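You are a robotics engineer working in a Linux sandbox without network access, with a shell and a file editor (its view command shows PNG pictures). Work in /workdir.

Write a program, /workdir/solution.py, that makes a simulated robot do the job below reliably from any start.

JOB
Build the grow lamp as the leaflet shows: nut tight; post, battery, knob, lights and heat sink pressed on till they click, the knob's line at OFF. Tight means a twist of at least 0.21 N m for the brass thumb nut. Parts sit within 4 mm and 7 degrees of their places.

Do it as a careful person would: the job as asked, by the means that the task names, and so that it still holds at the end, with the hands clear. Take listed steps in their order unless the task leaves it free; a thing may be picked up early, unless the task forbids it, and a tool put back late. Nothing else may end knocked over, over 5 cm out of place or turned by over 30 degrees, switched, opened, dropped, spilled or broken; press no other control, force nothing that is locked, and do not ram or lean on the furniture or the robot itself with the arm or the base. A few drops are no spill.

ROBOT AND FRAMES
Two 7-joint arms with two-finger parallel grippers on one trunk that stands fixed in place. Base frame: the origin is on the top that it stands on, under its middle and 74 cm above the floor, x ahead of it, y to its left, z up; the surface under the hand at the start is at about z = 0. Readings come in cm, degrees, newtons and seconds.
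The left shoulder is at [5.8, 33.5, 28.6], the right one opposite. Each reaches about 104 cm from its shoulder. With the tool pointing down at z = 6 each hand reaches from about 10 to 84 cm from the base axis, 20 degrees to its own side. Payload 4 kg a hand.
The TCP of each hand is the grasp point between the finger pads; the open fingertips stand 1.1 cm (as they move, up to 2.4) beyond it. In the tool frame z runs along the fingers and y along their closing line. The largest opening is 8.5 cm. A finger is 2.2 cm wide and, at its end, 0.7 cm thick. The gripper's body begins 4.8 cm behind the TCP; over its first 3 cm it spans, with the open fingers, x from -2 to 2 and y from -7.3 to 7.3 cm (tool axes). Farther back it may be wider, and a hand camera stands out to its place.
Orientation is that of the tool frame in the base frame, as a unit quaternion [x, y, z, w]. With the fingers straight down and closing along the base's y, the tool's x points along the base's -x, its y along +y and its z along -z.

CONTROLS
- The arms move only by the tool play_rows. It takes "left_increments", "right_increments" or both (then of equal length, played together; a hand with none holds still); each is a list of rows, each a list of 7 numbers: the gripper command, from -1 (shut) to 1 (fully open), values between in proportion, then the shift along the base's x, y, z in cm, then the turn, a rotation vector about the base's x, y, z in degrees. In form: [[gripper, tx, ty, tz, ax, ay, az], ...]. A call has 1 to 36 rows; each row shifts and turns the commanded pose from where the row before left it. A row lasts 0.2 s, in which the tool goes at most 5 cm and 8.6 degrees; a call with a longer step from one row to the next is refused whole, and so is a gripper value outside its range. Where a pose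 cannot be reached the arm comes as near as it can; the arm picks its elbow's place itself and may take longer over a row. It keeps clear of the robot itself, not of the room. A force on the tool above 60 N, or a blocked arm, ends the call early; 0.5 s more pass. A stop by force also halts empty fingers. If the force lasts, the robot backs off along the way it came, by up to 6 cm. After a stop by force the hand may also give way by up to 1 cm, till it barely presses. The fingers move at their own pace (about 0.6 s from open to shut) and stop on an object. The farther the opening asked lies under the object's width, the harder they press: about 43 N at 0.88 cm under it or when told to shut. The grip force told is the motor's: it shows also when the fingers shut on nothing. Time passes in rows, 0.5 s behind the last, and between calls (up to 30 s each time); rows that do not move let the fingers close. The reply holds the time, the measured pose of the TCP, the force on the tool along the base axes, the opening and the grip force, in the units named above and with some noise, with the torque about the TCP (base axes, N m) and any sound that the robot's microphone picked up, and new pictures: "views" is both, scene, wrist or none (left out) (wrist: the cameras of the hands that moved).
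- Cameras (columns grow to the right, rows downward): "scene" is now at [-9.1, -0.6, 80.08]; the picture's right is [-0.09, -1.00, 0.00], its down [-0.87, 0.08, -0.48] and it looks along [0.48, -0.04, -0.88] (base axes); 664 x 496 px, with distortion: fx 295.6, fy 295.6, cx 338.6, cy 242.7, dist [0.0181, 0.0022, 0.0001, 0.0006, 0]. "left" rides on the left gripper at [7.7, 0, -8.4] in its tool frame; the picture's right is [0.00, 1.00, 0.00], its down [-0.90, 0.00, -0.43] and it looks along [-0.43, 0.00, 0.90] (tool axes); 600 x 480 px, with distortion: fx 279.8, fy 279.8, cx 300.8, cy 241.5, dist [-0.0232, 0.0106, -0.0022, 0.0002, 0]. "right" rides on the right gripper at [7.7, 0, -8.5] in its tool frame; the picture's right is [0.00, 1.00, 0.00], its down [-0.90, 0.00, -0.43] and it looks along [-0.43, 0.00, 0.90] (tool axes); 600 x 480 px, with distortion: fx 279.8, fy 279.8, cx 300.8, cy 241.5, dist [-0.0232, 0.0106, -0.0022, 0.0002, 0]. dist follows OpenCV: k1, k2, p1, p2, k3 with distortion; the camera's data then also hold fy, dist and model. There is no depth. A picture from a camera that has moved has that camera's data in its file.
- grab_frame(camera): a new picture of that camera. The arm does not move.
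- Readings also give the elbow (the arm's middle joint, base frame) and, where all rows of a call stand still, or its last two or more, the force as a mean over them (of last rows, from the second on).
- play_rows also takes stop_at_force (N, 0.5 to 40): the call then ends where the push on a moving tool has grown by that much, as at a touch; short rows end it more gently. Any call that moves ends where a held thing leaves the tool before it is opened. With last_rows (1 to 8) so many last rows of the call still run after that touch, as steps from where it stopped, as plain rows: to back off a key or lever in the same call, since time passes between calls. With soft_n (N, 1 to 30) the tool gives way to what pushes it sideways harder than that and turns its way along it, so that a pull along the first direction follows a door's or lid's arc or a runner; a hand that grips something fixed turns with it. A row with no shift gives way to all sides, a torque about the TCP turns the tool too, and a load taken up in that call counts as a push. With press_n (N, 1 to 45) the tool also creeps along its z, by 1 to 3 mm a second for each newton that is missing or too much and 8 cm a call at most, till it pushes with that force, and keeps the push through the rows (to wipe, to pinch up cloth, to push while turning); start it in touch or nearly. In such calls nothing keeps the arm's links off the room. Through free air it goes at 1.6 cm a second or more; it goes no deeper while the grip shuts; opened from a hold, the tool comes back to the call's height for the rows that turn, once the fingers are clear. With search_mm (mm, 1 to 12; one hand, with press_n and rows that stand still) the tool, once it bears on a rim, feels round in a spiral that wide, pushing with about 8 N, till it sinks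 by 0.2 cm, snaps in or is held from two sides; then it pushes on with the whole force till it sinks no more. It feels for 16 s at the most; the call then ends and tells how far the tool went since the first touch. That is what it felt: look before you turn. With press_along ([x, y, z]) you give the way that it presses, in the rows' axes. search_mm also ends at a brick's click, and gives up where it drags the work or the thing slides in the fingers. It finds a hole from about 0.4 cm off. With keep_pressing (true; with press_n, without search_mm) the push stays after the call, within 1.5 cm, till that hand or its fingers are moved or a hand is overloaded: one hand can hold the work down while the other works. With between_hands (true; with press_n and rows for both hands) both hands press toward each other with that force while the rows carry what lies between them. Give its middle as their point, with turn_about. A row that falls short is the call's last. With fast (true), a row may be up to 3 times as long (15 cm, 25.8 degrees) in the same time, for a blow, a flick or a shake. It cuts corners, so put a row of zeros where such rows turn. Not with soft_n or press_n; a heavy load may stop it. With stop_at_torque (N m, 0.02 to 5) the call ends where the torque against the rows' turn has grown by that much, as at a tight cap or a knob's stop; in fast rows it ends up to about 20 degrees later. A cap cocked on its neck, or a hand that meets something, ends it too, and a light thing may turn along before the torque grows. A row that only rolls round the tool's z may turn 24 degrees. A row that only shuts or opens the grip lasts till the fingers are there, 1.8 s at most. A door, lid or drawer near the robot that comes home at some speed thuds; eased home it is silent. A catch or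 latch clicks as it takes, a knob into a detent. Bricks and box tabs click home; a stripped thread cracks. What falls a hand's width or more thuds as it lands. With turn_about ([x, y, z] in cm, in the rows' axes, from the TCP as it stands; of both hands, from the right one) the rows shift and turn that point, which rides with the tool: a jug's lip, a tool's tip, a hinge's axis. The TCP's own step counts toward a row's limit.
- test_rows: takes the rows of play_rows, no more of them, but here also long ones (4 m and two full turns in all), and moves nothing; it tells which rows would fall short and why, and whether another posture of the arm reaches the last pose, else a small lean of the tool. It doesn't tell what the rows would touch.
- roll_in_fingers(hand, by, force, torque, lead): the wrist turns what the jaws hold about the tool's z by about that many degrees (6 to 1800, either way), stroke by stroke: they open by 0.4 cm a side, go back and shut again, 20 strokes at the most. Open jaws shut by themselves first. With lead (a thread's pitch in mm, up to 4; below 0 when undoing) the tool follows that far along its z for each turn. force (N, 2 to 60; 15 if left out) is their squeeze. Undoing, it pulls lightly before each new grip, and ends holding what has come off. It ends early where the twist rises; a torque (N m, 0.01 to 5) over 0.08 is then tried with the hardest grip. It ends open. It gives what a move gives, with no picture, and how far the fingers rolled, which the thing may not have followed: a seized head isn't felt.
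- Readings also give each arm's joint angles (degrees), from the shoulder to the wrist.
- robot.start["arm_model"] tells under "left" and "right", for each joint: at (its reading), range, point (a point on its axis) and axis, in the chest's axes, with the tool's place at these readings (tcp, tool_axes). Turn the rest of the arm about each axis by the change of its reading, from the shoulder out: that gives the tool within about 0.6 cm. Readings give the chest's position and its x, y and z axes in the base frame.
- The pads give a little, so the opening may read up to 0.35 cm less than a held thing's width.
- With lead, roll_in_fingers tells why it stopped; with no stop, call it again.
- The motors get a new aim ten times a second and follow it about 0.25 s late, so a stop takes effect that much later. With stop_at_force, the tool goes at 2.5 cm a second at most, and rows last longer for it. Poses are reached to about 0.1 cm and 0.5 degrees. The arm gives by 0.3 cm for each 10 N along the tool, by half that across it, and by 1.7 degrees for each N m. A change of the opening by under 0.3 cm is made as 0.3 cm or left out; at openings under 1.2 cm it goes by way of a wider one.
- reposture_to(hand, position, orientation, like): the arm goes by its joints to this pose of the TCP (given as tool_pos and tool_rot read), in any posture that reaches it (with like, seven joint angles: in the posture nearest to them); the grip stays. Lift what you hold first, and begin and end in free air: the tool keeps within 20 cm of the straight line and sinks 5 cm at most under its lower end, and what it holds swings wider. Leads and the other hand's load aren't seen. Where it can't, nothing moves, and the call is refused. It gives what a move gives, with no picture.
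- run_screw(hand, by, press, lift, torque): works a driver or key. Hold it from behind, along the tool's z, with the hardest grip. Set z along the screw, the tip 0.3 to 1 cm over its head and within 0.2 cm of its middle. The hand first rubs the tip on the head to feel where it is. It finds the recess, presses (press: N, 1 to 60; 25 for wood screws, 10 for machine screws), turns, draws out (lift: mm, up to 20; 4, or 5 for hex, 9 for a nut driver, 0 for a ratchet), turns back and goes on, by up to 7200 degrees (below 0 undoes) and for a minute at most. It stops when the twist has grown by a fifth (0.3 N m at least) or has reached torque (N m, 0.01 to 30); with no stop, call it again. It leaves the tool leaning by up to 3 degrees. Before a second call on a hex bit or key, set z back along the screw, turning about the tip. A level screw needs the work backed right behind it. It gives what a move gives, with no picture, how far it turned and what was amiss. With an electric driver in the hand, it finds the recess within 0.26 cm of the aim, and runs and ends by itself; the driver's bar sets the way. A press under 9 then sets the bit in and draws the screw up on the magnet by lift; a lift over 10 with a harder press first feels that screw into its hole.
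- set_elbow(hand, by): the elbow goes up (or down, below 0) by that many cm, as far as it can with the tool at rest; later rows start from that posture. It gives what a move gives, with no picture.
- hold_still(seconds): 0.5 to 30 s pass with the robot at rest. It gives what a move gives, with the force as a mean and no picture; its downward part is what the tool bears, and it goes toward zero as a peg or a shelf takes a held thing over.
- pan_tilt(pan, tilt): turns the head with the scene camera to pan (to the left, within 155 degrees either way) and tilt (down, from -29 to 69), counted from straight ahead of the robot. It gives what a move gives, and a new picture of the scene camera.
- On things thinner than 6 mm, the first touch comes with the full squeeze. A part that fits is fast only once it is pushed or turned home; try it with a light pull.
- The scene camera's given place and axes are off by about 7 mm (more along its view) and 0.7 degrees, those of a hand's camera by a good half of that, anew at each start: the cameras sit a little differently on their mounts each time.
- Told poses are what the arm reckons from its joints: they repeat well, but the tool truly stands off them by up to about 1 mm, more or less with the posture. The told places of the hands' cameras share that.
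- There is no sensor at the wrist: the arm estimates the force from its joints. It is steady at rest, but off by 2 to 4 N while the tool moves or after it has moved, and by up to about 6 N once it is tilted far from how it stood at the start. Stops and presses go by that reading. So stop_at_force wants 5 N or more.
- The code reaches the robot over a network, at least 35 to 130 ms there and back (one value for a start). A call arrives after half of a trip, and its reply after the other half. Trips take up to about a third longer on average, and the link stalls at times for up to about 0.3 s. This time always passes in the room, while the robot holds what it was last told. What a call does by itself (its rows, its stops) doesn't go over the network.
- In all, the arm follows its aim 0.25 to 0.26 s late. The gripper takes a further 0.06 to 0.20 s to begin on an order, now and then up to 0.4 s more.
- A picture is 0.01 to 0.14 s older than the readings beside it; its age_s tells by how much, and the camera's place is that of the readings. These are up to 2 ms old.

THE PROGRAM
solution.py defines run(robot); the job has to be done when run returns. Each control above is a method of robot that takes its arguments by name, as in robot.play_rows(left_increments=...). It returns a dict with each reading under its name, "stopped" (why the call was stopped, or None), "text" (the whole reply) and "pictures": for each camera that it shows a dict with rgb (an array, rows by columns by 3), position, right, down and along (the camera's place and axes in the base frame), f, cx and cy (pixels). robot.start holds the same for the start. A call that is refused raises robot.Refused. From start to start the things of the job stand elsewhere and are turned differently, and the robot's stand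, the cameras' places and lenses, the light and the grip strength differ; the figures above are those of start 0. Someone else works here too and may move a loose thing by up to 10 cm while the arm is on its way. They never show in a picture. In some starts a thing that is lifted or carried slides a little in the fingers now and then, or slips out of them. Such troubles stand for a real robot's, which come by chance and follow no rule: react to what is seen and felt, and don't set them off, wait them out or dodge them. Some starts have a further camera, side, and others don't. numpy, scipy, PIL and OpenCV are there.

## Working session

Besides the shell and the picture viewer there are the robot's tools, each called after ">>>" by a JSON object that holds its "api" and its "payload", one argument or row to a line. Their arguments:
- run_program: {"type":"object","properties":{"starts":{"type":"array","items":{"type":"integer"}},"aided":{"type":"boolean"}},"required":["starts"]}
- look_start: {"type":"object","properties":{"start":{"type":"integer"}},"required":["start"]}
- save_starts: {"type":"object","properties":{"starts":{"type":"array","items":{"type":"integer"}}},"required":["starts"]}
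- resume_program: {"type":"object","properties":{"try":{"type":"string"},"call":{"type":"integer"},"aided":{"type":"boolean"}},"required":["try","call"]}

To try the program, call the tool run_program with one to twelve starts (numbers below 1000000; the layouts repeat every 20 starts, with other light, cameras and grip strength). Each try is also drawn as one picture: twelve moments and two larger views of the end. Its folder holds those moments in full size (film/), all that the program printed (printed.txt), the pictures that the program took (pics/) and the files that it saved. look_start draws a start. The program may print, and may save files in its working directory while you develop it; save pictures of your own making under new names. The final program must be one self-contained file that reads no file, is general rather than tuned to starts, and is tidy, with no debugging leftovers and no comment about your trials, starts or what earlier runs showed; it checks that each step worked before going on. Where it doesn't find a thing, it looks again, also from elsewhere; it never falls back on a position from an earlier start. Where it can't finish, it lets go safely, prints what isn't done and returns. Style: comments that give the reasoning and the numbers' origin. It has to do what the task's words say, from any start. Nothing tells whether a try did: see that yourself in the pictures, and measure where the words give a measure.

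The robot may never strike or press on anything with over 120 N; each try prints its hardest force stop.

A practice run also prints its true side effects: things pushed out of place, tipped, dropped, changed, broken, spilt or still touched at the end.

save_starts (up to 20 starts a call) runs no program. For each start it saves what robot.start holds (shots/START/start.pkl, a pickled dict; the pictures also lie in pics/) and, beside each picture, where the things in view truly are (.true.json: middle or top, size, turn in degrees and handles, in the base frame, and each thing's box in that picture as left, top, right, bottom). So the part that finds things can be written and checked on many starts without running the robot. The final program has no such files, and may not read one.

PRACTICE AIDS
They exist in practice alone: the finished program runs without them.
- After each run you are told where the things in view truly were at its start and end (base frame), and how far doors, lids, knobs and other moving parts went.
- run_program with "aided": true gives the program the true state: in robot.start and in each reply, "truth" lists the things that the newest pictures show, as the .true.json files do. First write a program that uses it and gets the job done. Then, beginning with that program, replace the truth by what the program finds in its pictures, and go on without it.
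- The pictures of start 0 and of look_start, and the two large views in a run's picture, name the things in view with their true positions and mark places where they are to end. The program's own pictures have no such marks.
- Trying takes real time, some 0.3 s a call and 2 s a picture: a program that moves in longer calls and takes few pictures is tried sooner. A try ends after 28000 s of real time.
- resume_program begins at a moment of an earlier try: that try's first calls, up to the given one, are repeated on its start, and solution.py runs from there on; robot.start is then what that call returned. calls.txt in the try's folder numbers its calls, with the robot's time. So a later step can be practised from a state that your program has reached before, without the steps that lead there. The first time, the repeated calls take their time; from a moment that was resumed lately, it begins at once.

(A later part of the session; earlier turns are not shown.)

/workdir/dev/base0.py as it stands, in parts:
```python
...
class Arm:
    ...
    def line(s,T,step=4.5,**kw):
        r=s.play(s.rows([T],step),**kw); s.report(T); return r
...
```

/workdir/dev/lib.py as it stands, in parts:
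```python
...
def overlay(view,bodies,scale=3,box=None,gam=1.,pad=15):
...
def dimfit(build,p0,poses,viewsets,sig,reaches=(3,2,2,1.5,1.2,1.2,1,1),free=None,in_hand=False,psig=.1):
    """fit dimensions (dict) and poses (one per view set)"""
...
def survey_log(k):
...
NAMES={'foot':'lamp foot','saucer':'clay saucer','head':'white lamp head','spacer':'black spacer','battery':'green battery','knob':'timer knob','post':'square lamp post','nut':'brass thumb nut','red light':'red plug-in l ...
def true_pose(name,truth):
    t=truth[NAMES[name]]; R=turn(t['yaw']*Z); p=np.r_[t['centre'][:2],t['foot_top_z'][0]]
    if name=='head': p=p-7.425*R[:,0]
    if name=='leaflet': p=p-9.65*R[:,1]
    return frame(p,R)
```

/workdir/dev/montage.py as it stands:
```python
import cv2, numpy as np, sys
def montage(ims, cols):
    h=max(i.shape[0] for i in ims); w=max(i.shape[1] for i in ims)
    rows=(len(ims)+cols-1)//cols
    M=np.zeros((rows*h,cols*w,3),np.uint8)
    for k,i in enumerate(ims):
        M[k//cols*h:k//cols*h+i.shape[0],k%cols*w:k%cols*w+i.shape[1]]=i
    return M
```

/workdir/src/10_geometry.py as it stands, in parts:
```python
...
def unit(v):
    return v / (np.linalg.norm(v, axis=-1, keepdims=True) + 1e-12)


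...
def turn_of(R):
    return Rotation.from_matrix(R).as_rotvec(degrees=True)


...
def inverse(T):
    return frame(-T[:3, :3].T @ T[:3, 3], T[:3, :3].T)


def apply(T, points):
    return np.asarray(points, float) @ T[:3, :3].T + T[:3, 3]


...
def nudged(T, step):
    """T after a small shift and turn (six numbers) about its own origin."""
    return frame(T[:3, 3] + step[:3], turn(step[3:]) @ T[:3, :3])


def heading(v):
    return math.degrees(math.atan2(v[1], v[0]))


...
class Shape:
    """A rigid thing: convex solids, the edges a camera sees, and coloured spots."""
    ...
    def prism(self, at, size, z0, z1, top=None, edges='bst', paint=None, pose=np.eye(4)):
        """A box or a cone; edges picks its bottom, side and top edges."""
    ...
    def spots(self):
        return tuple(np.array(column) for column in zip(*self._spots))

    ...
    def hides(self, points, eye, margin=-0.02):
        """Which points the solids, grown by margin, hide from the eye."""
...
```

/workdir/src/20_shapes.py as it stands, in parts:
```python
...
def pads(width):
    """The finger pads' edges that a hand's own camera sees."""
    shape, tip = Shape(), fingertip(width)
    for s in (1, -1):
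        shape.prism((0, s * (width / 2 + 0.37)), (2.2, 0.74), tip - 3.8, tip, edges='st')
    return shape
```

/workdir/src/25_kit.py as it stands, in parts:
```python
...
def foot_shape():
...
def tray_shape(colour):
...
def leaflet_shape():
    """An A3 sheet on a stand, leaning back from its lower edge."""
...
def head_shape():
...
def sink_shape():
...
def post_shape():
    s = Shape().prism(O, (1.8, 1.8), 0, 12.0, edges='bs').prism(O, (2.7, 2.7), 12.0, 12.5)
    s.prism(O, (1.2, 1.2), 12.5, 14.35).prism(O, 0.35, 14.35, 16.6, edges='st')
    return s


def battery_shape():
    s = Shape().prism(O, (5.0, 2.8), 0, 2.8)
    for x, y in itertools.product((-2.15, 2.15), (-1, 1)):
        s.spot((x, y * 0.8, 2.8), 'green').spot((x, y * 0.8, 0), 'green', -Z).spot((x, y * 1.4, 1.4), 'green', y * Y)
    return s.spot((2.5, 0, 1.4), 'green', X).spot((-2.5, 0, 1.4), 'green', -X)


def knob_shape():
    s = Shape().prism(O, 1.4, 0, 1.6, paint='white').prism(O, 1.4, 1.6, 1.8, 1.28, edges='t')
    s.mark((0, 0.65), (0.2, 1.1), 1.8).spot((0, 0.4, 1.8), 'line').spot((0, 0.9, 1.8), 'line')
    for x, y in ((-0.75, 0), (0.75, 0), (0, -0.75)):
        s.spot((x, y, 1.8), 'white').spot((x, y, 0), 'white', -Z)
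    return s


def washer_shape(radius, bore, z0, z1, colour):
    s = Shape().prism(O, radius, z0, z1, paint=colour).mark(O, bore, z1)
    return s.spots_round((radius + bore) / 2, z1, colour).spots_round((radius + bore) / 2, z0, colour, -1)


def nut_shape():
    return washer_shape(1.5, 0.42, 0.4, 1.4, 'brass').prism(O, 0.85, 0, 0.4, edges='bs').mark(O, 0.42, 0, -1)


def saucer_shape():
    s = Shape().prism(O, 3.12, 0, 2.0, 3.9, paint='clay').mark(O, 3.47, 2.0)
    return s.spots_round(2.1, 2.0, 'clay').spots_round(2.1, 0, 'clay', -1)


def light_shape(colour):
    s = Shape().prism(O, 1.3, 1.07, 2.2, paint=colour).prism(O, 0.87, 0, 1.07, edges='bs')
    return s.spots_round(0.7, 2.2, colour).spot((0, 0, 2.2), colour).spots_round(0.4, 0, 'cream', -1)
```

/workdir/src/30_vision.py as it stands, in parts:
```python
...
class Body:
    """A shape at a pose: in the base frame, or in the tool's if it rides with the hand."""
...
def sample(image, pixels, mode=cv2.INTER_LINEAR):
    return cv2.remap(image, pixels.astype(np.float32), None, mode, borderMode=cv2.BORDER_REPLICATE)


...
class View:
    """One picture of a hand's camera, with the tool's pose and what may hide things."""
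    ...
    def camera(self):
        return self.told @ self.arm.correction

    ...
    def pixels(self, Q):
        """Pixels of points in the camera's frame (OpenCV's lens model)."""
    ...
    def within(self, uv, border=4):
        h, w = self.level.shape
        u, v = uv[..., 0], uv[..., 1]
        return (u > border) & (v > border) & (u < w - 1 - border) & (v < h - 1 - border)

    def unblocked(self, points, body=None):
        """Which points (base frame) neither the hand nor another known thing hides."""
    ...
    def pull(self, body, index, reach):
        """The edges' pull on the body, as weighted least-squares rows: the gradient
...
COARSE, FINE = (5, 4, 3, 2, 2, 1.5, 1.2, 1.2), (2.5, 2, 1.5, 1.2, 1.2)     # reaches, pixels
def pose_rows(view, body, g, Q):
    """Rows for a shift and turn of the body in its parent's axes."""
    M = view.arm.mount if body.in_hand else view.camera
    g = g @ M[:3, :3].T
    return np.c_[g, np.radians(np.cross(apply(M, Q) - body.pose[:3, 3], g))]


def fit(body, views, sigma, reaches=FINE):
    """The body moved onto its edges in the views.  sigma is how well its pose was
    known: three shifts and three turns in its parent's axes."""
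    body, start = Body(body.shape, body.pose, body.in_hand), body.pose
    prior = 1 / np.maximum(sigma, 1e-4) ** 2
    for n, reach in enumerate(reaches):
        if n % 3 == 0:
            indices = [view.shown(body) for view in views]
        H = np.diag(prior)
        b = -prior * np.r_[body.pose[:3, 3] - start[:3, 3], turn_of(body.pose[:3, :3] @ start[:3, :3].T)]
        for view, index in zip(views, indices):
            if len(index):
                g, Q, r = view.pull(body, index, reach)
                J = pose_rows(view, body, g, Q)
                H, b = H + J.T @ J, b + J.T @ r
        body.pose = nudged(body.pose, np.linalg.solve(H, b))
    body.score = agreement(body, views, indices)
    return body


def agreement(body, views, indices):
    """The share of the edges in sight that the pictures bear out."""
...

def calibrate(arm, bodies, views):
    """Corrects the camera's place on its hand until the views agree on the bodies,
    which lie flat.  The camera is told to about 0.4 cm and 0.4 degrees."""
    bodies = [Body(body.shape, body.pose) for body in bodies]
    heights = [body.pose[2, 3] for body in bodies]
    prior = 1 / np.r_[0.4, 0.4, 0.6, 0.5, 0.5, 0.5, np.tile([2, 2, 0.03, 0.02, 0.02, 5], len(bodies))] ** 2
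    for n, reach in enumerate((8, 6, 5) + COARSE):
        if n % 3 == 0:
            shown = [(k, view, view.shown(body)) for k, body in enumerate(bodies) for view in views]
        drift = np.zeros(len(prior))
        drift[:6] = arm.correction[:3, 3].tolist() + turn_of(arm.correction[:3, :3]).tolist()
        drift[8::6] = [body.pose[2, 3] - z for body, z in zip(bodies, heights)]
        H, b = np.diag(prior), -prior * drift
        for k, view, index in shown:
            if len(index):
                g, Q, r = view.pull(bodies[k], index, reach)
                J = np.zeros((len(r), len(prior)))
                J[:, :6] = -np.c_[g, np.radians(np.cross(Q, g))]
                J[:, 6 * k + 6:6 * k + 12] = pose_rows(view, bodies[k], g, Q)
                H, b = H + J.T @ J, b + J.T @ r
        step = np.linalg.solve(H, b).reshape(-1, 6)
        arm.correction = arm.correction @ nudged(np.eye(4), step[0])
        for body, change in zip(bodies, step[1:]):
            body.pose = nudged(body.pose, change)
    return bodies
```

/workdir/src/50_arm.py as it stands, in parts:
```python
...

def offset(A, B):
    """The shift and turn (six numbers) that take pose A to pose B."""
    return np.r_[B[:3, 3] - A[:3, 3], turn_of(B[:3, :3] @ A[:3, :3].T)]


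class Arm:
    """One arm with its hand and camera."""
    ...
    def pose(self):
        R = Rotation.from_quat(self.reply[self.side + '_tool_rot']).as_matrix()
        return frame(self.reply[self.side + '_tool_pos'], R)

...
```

```bash
cd /workdir; python3 - <<'E'
import re
s=open('src/30_vision.py').read()
s=s[:s.index('def calibrate')]+'''def calibrate(arm, flat, views):
    """Corrects the camera's place on its hand (told to about 0.4 cm and 0.4 degrees)
    till the views agree on a flat-lying body and the finger pads show where they are."""
    bodies = [Body(flat.shape, flat.pose), Body(pads(views[0].width), np.eye(4), True)]
    starts = [np.eye(4), flat.pose, np.eye(4)]
    prior = 1 / np.r_[0.4, 0.4, 0.6, 0.5, 0.5, 0.5, 2, 2, 0.15, 0.02, 0.02, 5, [0.04] * 6] ** 2
    for n, reach in enumerate((8, 6, 5) + COARSE):
        if n % 3 == 0:
            shown = [(k, view, view.shown(body)) for k, body in enumerate(bodies) for view in views]
        poses = [arm.correction] + [body.pose for body in bodies]
        H, b = np.diag(prior), -prior * np.concatenate([offset(*pair) for pair in zip(starts, poses)])
        for k, view, index in shown:
            if len(index) and (k == 0 or n >= 3):       # the foot first: the pads' edges lie close together
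                g, Q, r = view.pull(bodies[k], index, reach)
                J = np.zeros((len(r), len(prior)))
                J[:, :6] = -np.c_[g, np.radians(np.cross(Q, g))]
                J[:, 6 * k + 6:6 * k + 12] = pose_rows(view, bodies[k], g, Q)
                H, b = H + J.T @ J, b + J.T @ r
        step = np.linalg.solve(H, b).reshape(-1, 6)
        arm.correction = arm.correction @ nudged(np.eye(4), step[0])
        for body, change in zip(bodies, step[1:]):
            body.pose = nudged(body.pose, change)
    return bodies[0]
'''
s=s.replace("b = -prior * np.r_[body.pose[:3, 3] - start[:3, 3], turn_of(body.pose[:3, :3] @ start[:3, :3].T)]","b = -prior * offset(start, body.pose)")
open('src/30_vision.py','w').write(s)
a=open('src/50_arm.py').read()
o='''def offset(A, B):
    """The shift and turn (six numbers) that take pose A to pose B."""
    return np.r_[B[:3, 3] - A[:3, 3], turn_of(B[:3, :3] @ A[:3, :3].T)]


'''
open('src/50_arm.py','w').write(a.replace(o,''))
g=open('src/10_geometry.py').read()
open('src/10_geometry.py','w').write(g.replace('def heading(v):',o+'def heading(v):'))
E
cat > dev/t2.py <<'E'
from lib import *
SH={'foot':foot_shape(),'saucer':saucer_shape(),'head':head_shape(),'spacer':washer_shape(1.1,.65,0,.8,'black'),'battery':battery_shape(),'knob':knob_shape(),'post':post_shape(),'nut':nut_shape(),'red light':light_shape('red'),'blue light':light_shape('blue'),'white light':light_shape('white'),'heat sink':sink_shape(),'leaflet':leaflet_shape(),'yellow tray':tray_shape('yellow'),'grey tray':tray_shape('grey')}
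E_={n:[] for n in SH}; C={}; R=[]; corr={}; poses={}
for k in range(20):
    L,arms,views,truth=survey_log(k); T=true_pose('foot',truth)
    for side,a in arms.items():
        vs=[v for v in views if v.arm is a]
        b=calibrate(a,Body(SH['foot'],nudged(T,np.r_[.4,-.4,0,0,0,2])),vs); corr[k,side]=a.correction
        R.append(np.r_[offset(np.eye(4),a.correction),offset(T,b.pose)[[0,1,2,5]]])
    bodies={n:Body(s,true_pose(n,truth)) for n,s in SH.items()}
    for v in views: v.blockers=[b for n,b in bodies.items() if 'tray' not in n]
    for n,b in bodies.items():
        if truth[NAMES[n]]['tilt']>10: print(k,n,truth[NAMES[n]]); continue
        f=fit(b,views,[.5,.5,.2,.01,.01,2],COARSE); E_[n].append(np.r_[offset(b.pose,f.pose)[[0,1,2,5]],f.score]); poses[k,n]=f.pose
        if not b.shape._spots: continue
        P,N,col=b.shape.spots; P=apply(f.pose,P); N=N@f.pose[:3,:3].T
        for i,v in enumerate(views):
            eye=v.camera[:3,3]; uv=v.pixels(apply(inverse(v.camera),P))
            ok=v.within(uv)&((unit(eye-P)*N).sum(1)>.3)&v.unblocked(P,f)&~b.shape.hides(b.shape.spots[0],apply(inverse(f.pose),eye))
            if ok.any():
                rgb=sample(cv2.GaussianBlur(v.rgb,(0,0),.7),uv[None,ok])[0]
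                for c,nz,x in zip(col[ok],N[ok,2],rgb): C.setdefault((n,c,'top' if nz>.7 else 'side'),[]).append(np.r_[k,i,x])
pickle.dump((corr,poses,C),open('view/corr.pkl','wb'))
R=np.array(R); print(R.mean(0),R.std(0))
for n,e in E_.items(): e=np.array(e); print(f'{n:12s}',e.mean(0),e.std(0),'%.2f'%e[:,4].min())
for key,c in C.items():
    c=np.log(np.array(c)[:,2:]+8); f=np.c_[c[:,0]-c[:,1],c[:,2]-c[:,1],c.mean(1)]
    print(f'{str(key):36s}',*np.percentile(f,[3,50,97],axis=0).T,len(f))
E
time python3 dev/t2.py
```

```text
4 red light {'name': 'red plug-in light', 'centre': [23.8, -15.3, 1.3], 'size': [2.6, 2.6, 2.2], 'yaw': 1.0, 'tilt': 90, 'foot_top_z': [-0.3, 2.8]}
15 white light {'name': 'white plug-in light', 'centre': [28.2, -51.7, 1.7], 'size': [2.6, 2.6, 2.2], 'yaw': -160.0, 'tilt': 90, 'foot_top_z': [-0.1, 3.5]}
[-0.01  0.12 -0.08  0.13 -0.03 -0.01 -0.02 -0.03 -0.11  0.17] [0.31 0.23 0.43 0.37 0.33 0.23 0.09 0.08 0.18 0.29]
foot         [-0.02 -0.02 -0.12  0.14  0.72] [0.07 0.06 0.12 0.27 0.03] 0.65
saucer       [ 0.02  0.01 -0.02  0.08  0.77] [0.09 0.09 0.13 0.18 0.06] 0.60
head         [ 0.03 -0.02  0.04  0.02  0.75] [0.08 0.07 0.14 0.22 0.07] 0.58
spacer       [-0.01  0.02 -0.01 -0.    0.68] [0.08 0.07 0.13 0.05 0.05] 0.58
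battery      [ 0.03  0.04 -0.05  0.13  0.76] [0.09 0.07 0.14 0.45 0.06] 0.65
knob         [ 0.03  0.   -0.04  0.07  0.74] [0.08 0.08 0.17 0.32 0.05] 0.64
post         [-0.    0.01  0.08 -0.04  0.57] [0.09 0.05 0.1  0.58 0.05] 0.48
nut          [-0.01  0.03 -0.03  0.    0.78] [0.08 0.07 0.15 0.07 0.06] 0.68
red light    [ 0.02 -0.02 -0.03  0.02  0.78] [0.07 0.06 0.16 0.07 0.06] 0.57
blue light   [ 0.04 -0.02 -0.04  0.01  0.75] [0.07 0.07 0.16 0.09 0.06] 0.60
white light  [ 0.02 -0.01 -0.03 -0.    0.76] [0.09 0.07 0.18 0.05 0.09] 0.52
heat sink    [ 0.01 -0.02  0.06  0.06  0.71] [0.07 0.07 0.15 0.3  0.05] 0.63
leaflet      [ 0.08 -0.01  0.38  0.04  0.77] [0.08 0.09 0.2  0.14 0.08] 0.56
yellow tray  [-0.03 -0.01  0.05 -0.01  0.86] [0.09 0.07 0.11 0.3  0.06] 0.75
grey tray    [-0.05 -0.01 -0.    0.01  0.87] [0.09 0.06 0.14 0.14 0.05] 0.73
('foot', np.str_('olive'), 'top')    [-0.16 -0.09 -0.01] [-0.1  -0.05  0.01] [4.2  4.52 4.84] 2244
('saucer', np.str_('clay'), 'side')  [0.34 0.55 0.64] [-0.66 -0.46 -0.39] [3.85 4.13 4.4 ] 124
('saucer', np.str_('clay'), 'top')   [0.47 0.54 0.62] [-0.34 -0.27 -0.21] [4.18 4.6  4.92] 935
('head', np.str_('white'), 'top')    [-0.06 -0.    0.05] [-0.03  0.    0.03] [5.3  5.51 5.57] 613
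('head', np.str_('red'), 'top')      [0.14 0.7  1.12] [-0.06 -0.    0.07] [4.52 4.88 5.37] 328
('head', np.str_('blue'), 'top')     [-0.37 -0.16 -0.01] [0.1  0.33 0.63] [4.8  5.12 5.4 ] 315
('spacer', np.str_('black'), 'side') [0.05 0.13 0.22] [-0.8  -0.53 -0.16] [3.55 4.08 4.92] 350
('spacer', np.str_('black'), 'top')  [-0.    0.08  0.17] [-0.62 -0.19  0.02] [3.89 4.34 4.99] 1027
('battery', np.str_('green'), 'top') [-0.74 -0.61 -0.27] [-0.59 -0.45 -0.37] [4.48 4.84 5.06] 659
('battery', np.str_('green'), 'side') [-0.53 -0.42 -0.15] [-0.77 -0.65 -0.45] [4.02 4.48 4.89] 264
('knob', np.str_('white'), 'side')   [0.04 0.09 0.15] [-0.38 -0.23 -0.14] [4.69 5.06 5.37] 250
('knob', np.str_('line'), 'top')     [0.01 0.17 0.41] [-0.17 -0.06 -0.01] [4.88 5.31 5.53] 215
('knob', np.str_('white'), 'top')    [-0.03  0.01  0.07] [-0.18 -0.05  0.  ] [5.23 5.51 5.57] 330
('nut', np.str_('brass'), 'side')    [0.06 0.33 0.42] [-2.44 -1.47 -0.82] [3.99 4.35 4.71] 339
('nut', np.str_('brass'), 'top')     [0.17 0.25 0.33] [-1.06 -0.94 -0.77] [4.12 4.46 5.05] 1144
('red light', np.str_('red'), 'side') [0.4  0.99 1.24] [-0.26 -0.06  0.04] [4.   4.37 4.76] 362
('red light', np.str_('red'), 'top') [0.7  1.12 1.3 ] [-0.07 -0.03  0.03] [4.49 4.76 5.07] 1517
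('blue light', np.str_('blue'), 'side') [-0.43 -0.24  0.1 ] [0.03 0.64 0.76] [4.13 4.44 4.81] 391
('blue light', np.str_('blue'), 'top') [-0.57 -0.45 -0.28] [0.56 0.7  0.77] [4.56 4.83 5.08] 1423
('white light', np.str_('white'), 'side') [-0.04  0.    0.07] [-0.06  0.01  0.05] [4.79 5.22 5.53] 290
('white light', np.str_('white'), 'top') [-0.04  0.    0.06] [-0.05  0.    0.03] [5.22 5.53 5.57] 955
('heat sink', np.str_('black'), 'side') [-0.11 -0.04  0.05] [-0.    0.08  0.13] [3.3  3.61 3.96] 130
('heat sink', np.str_('black'), 'top') [-0.09 -0.03  0.05] [0.01 0.09 0.16] [3.14 3.68 4.74] 1254
('leaflet', np.str_('white'), 'side') [-0.03  0.02  0.09] [-0.07 -0.02  0.04] [4.33 5.22 5.48] 964
('yellow tray', np.str_('yellow'), 'top') [0.08 0.14 0.22] [-0.82 -0.74 -0.64] [4.72 5.03 5.26] 2087
('grey tray', np.str_('grey'), 'top') [-0.08 -0.02  0.04] [-0.03  0.02  0.06] [4.81 5.08 5.32] 2266
('head', np.str_('white'), 'side')   [-0.18 -0.11 -0.03] [0.1  0.32 0.39] [3.91 4.26 4.94] 15
real	1m49.098s
user	1m47.513s
sys	0m0.397s
```

```bash
cd /workdir; python3 - <<'E'
s=open('src/30_vision.py').read()
s=s[:s.index('def calibrate')]+'''def calibrate(arm, flat, views):
    """Corrects the camera's place on its hand (told to about 0.4 cm and 0.4 degrees)
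    till the views agree on a flat-lying body and the finger pads show where they are.
    The pads' edges lie close together, so they join in only once the rest is near."""
    bodies = [Body(flat.shape, flat.pose), Body(pads(views[0].width), np.eye(4), True)]
    starts = [np.eye(4), flat.pose, np.eye(4)]
    for n, reach in enumerate((8, 6, 5, 4, 3, 2) + COARSE[1:]):
        both = n >= 6
        if n % 3 == 0:
            shown = [(k, view, view.shown(bodies[k])) for k in range(1 + both) for view in views]
        prior = 1 / np.r_[0.4, 0.4, 0.6, 0.5, 0.5, 0.5, 2, 2, 0.2 if both else 0.02, 0.02, 0.02, 5, [0.03] * 6] ** 2
        poses = [arm.correction] + [body.pose for body in bodies]
        H, b = np.diag(prior), -prior * np.concatenate([offset(*pair) for pair in zip(starts, poses)])
        for k, view, index in shown:
            if len(index):
                g, Q, r = view.pull(bodies[k], index, reach)
                J = np.zeros((len(r), len(prior)))
                J[:, :6] = -np.c_[g, np.radians(np.cross(Q, g))]
                J[:, 6 * k + 6:6 * k + 12] = pose_rows(view, bodies[k], g, Q)
                H, b = H + J.T @ J, b + J.T @ r
        step = np.linalg.solve(H, b).reshape(-1, 6)
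        arm.correction = arm.correction @ nudged(np.eye(4), step[0])
        for body, change in zip(bodies, step[1:]):
            body.pose = nudged(body.pose, change)
    return bodies[0]
'''
open('src/30_vision.py','w').write(s)
E
cat > dev/t1.py <<'E'
from lib import *
foot=foot_shape(); R=[]; ims=[]
for k in range(0,20):
    L,arms,views,truth=survey_log(k); T=true_pose('foot',truth)
    for side,a in arms.items():
        vs=[v for v in views if v.arm is a]
        b=calibrate(a,Body(foot,nudged(T,np.r_[.4,-.4,0,0,0,2])),vs); p=Body(pads(vs[0].width),np.eye(4),True)
        R.append(np.r_[offset(np.eye(4),a.correction),offset(T,b.pose)[[0,1,2,5]],agreement(p,vs,[v.shown(p) for v in vs])])
        if k in (4,8): ims.append(overlay(vs[1],[p],2,gam=.6,box=np.array([90,260,510,400])))
R=np.array(R); print(R.mean(0),'\n',R.std(0)); print(R[:,8]); print(R[:,-1])
cv2.imwrite('view/a.png',montage(ims,2))
E
python3 dev/t1.py
```

```text
[-0.04  0.11 -0.03  0.15  0.02  0.02 -0.02 -0.03 -0.14  0.17  0.45] 
 [0.29 0.23 0.39 0.4  0.28 0.25 0.1  0.09 0.1  0.3  0.11]
[-0.1  -0.14 -0.13 -0.2  -0.09 -0.27 -0.3  -0.22 -0.12 -0.24 -0.19 -0.2  -0.24 -0.18  0.04  0.04 -0.11  0.1  -0.08 -0.06 -0.18 -0.25 -0.15 -0.2  -0.12 -0.26
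  0.06 -0.35 -0.11 -0.14 -0.08 -0.08 -0.12 -0.25 -0.13 -0.21 -0.28 -0.12  0.03 -0.12]
[0.59 0.55 0.61 0.31 0.36 0.3  0.47 0.29 0.61 0.4  0.44 0.42 0.65 0.34 0.41 0.45 0.27 0.32 0.59 0.44 0.59 0.43 0.44 0.58 0.45 0.35 0.34 0.25 0.44 0.44 0.47
 0.59 0.54 0.66 0.3  0.44 0.38 0.44 0.44 0.43]
```

View /workdir/view/a.png

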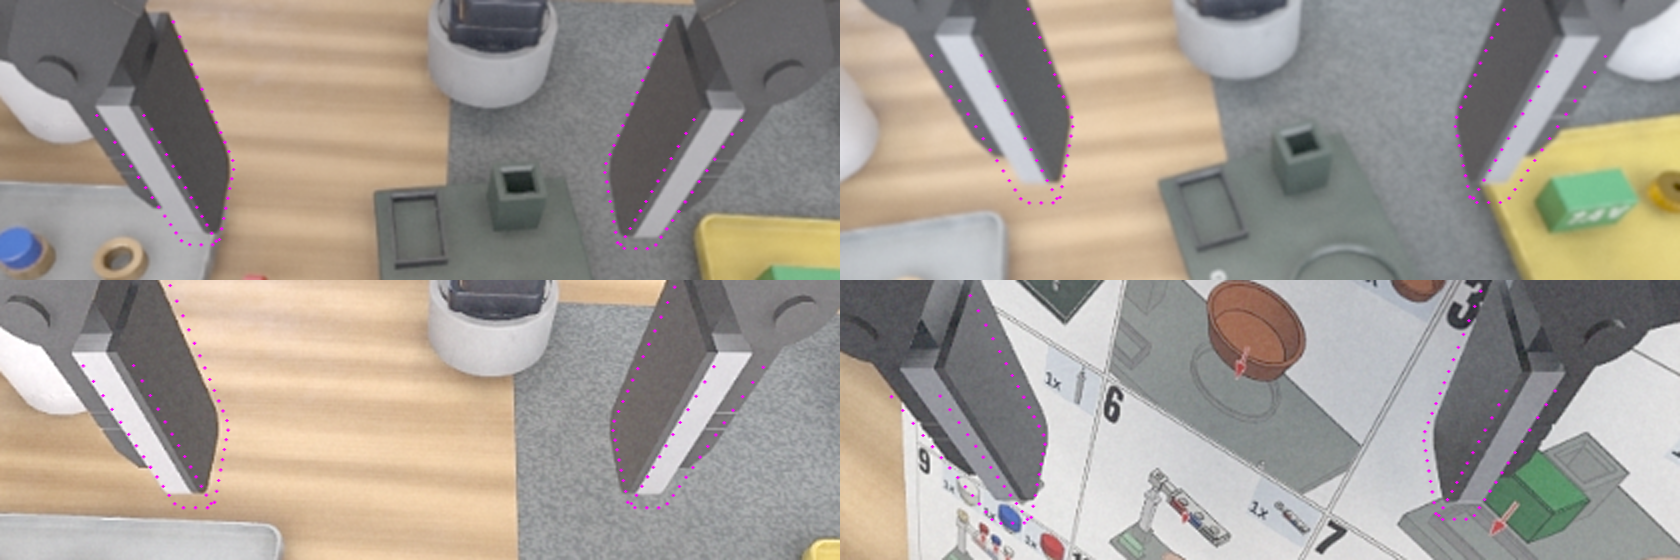

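```bash
cd /workdir; cat > dev/t1.py <<'E'
from lib import *
import lib
foot=foot_shape(); R=[]; ims=[]; VS=[]
src=open('src/30_vision.py').read(); exec(src[src.index('def calibrate'):].replace('both = n >= 6','both = False'))
for k in range(0,20):
    L,arms,views,truth=survey_log(k); T=true_pose('foot',truth)
    for side,a in arms.items():
        vs=[v for v in views if v.arm is a]
        b=calibrate(a,Body(foot,nudged(T,np.r_[.4,-.4,0,0,0,2])),vs); VS.append([vs[1],vs[4]]); R.append(offset(np.eye(4),a.correction))
    del L,views
print(np.mean(R,0),np.std(R,0),VS[0][0].width)
def pad(tip,x0,x1,y0,y1,y2,top):
    sh=Shape(); sh.prism((0,0),(.1,.1),-50,-49,edges='')
    for s in (1,-1):
        sh.line((x1,s*y1,top),(x1,s*y1,tip),X); sh.line((x1,s*y2,top),(x1,s*y2,tip),X); sh.line((x1,s*y1,tip),(x1,s*y2,tip),X); sh.line((x1,s*y1,top),(x1,s*y2,top),X)
        sh.line((x0,s*y0,tip-3.5),(x0,s*y0,tip),-s*Y); sh.line((x0,s*y0,tip),(x1,s*y0,tip),-s*Y)
    return sh
View.unblocked=lambda s,p,b=None: np.ones(len(p),bool)
p,b=dimfit(pad,dict(tip=.75,x0=-1.1,x1=1.1,y0=4.25,y1=4.4,y2=5.0,top=-2.4),[np.eye(4)]*40,VS,[.12,.12,.12,.01,.01,.01],reaches=(6,5,4,3,2,2,1.5,1.2),in_hand=True,psig=.5)
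P=np.array([x.pose[:3,3] for x in b]); print(P.mean(0),P.std(0))
cv2.imwrite('view/a.png',montage([overlay(VS[i][0],[b[i]],2,gam=.6,box=np.array([90,260,510,400])) for i in (8,9,16,17)],2))
E
python3 dev/t1.py | grep -v '^  pose'
```

```text
[-0.05  0.16 -0.17  0.09  0.04  0.02] [0.32 0.24 0.42 0.42 0.33 0.24] 8.51
tip=0.842(207) x0=-1.103(189) x1=0.872(147) y0=4.249(92) y1=4.534(98) y2=5.062(109) top=-2.698(131)
[-0. -0. -0.] [0.1  0.09 0.11]
```

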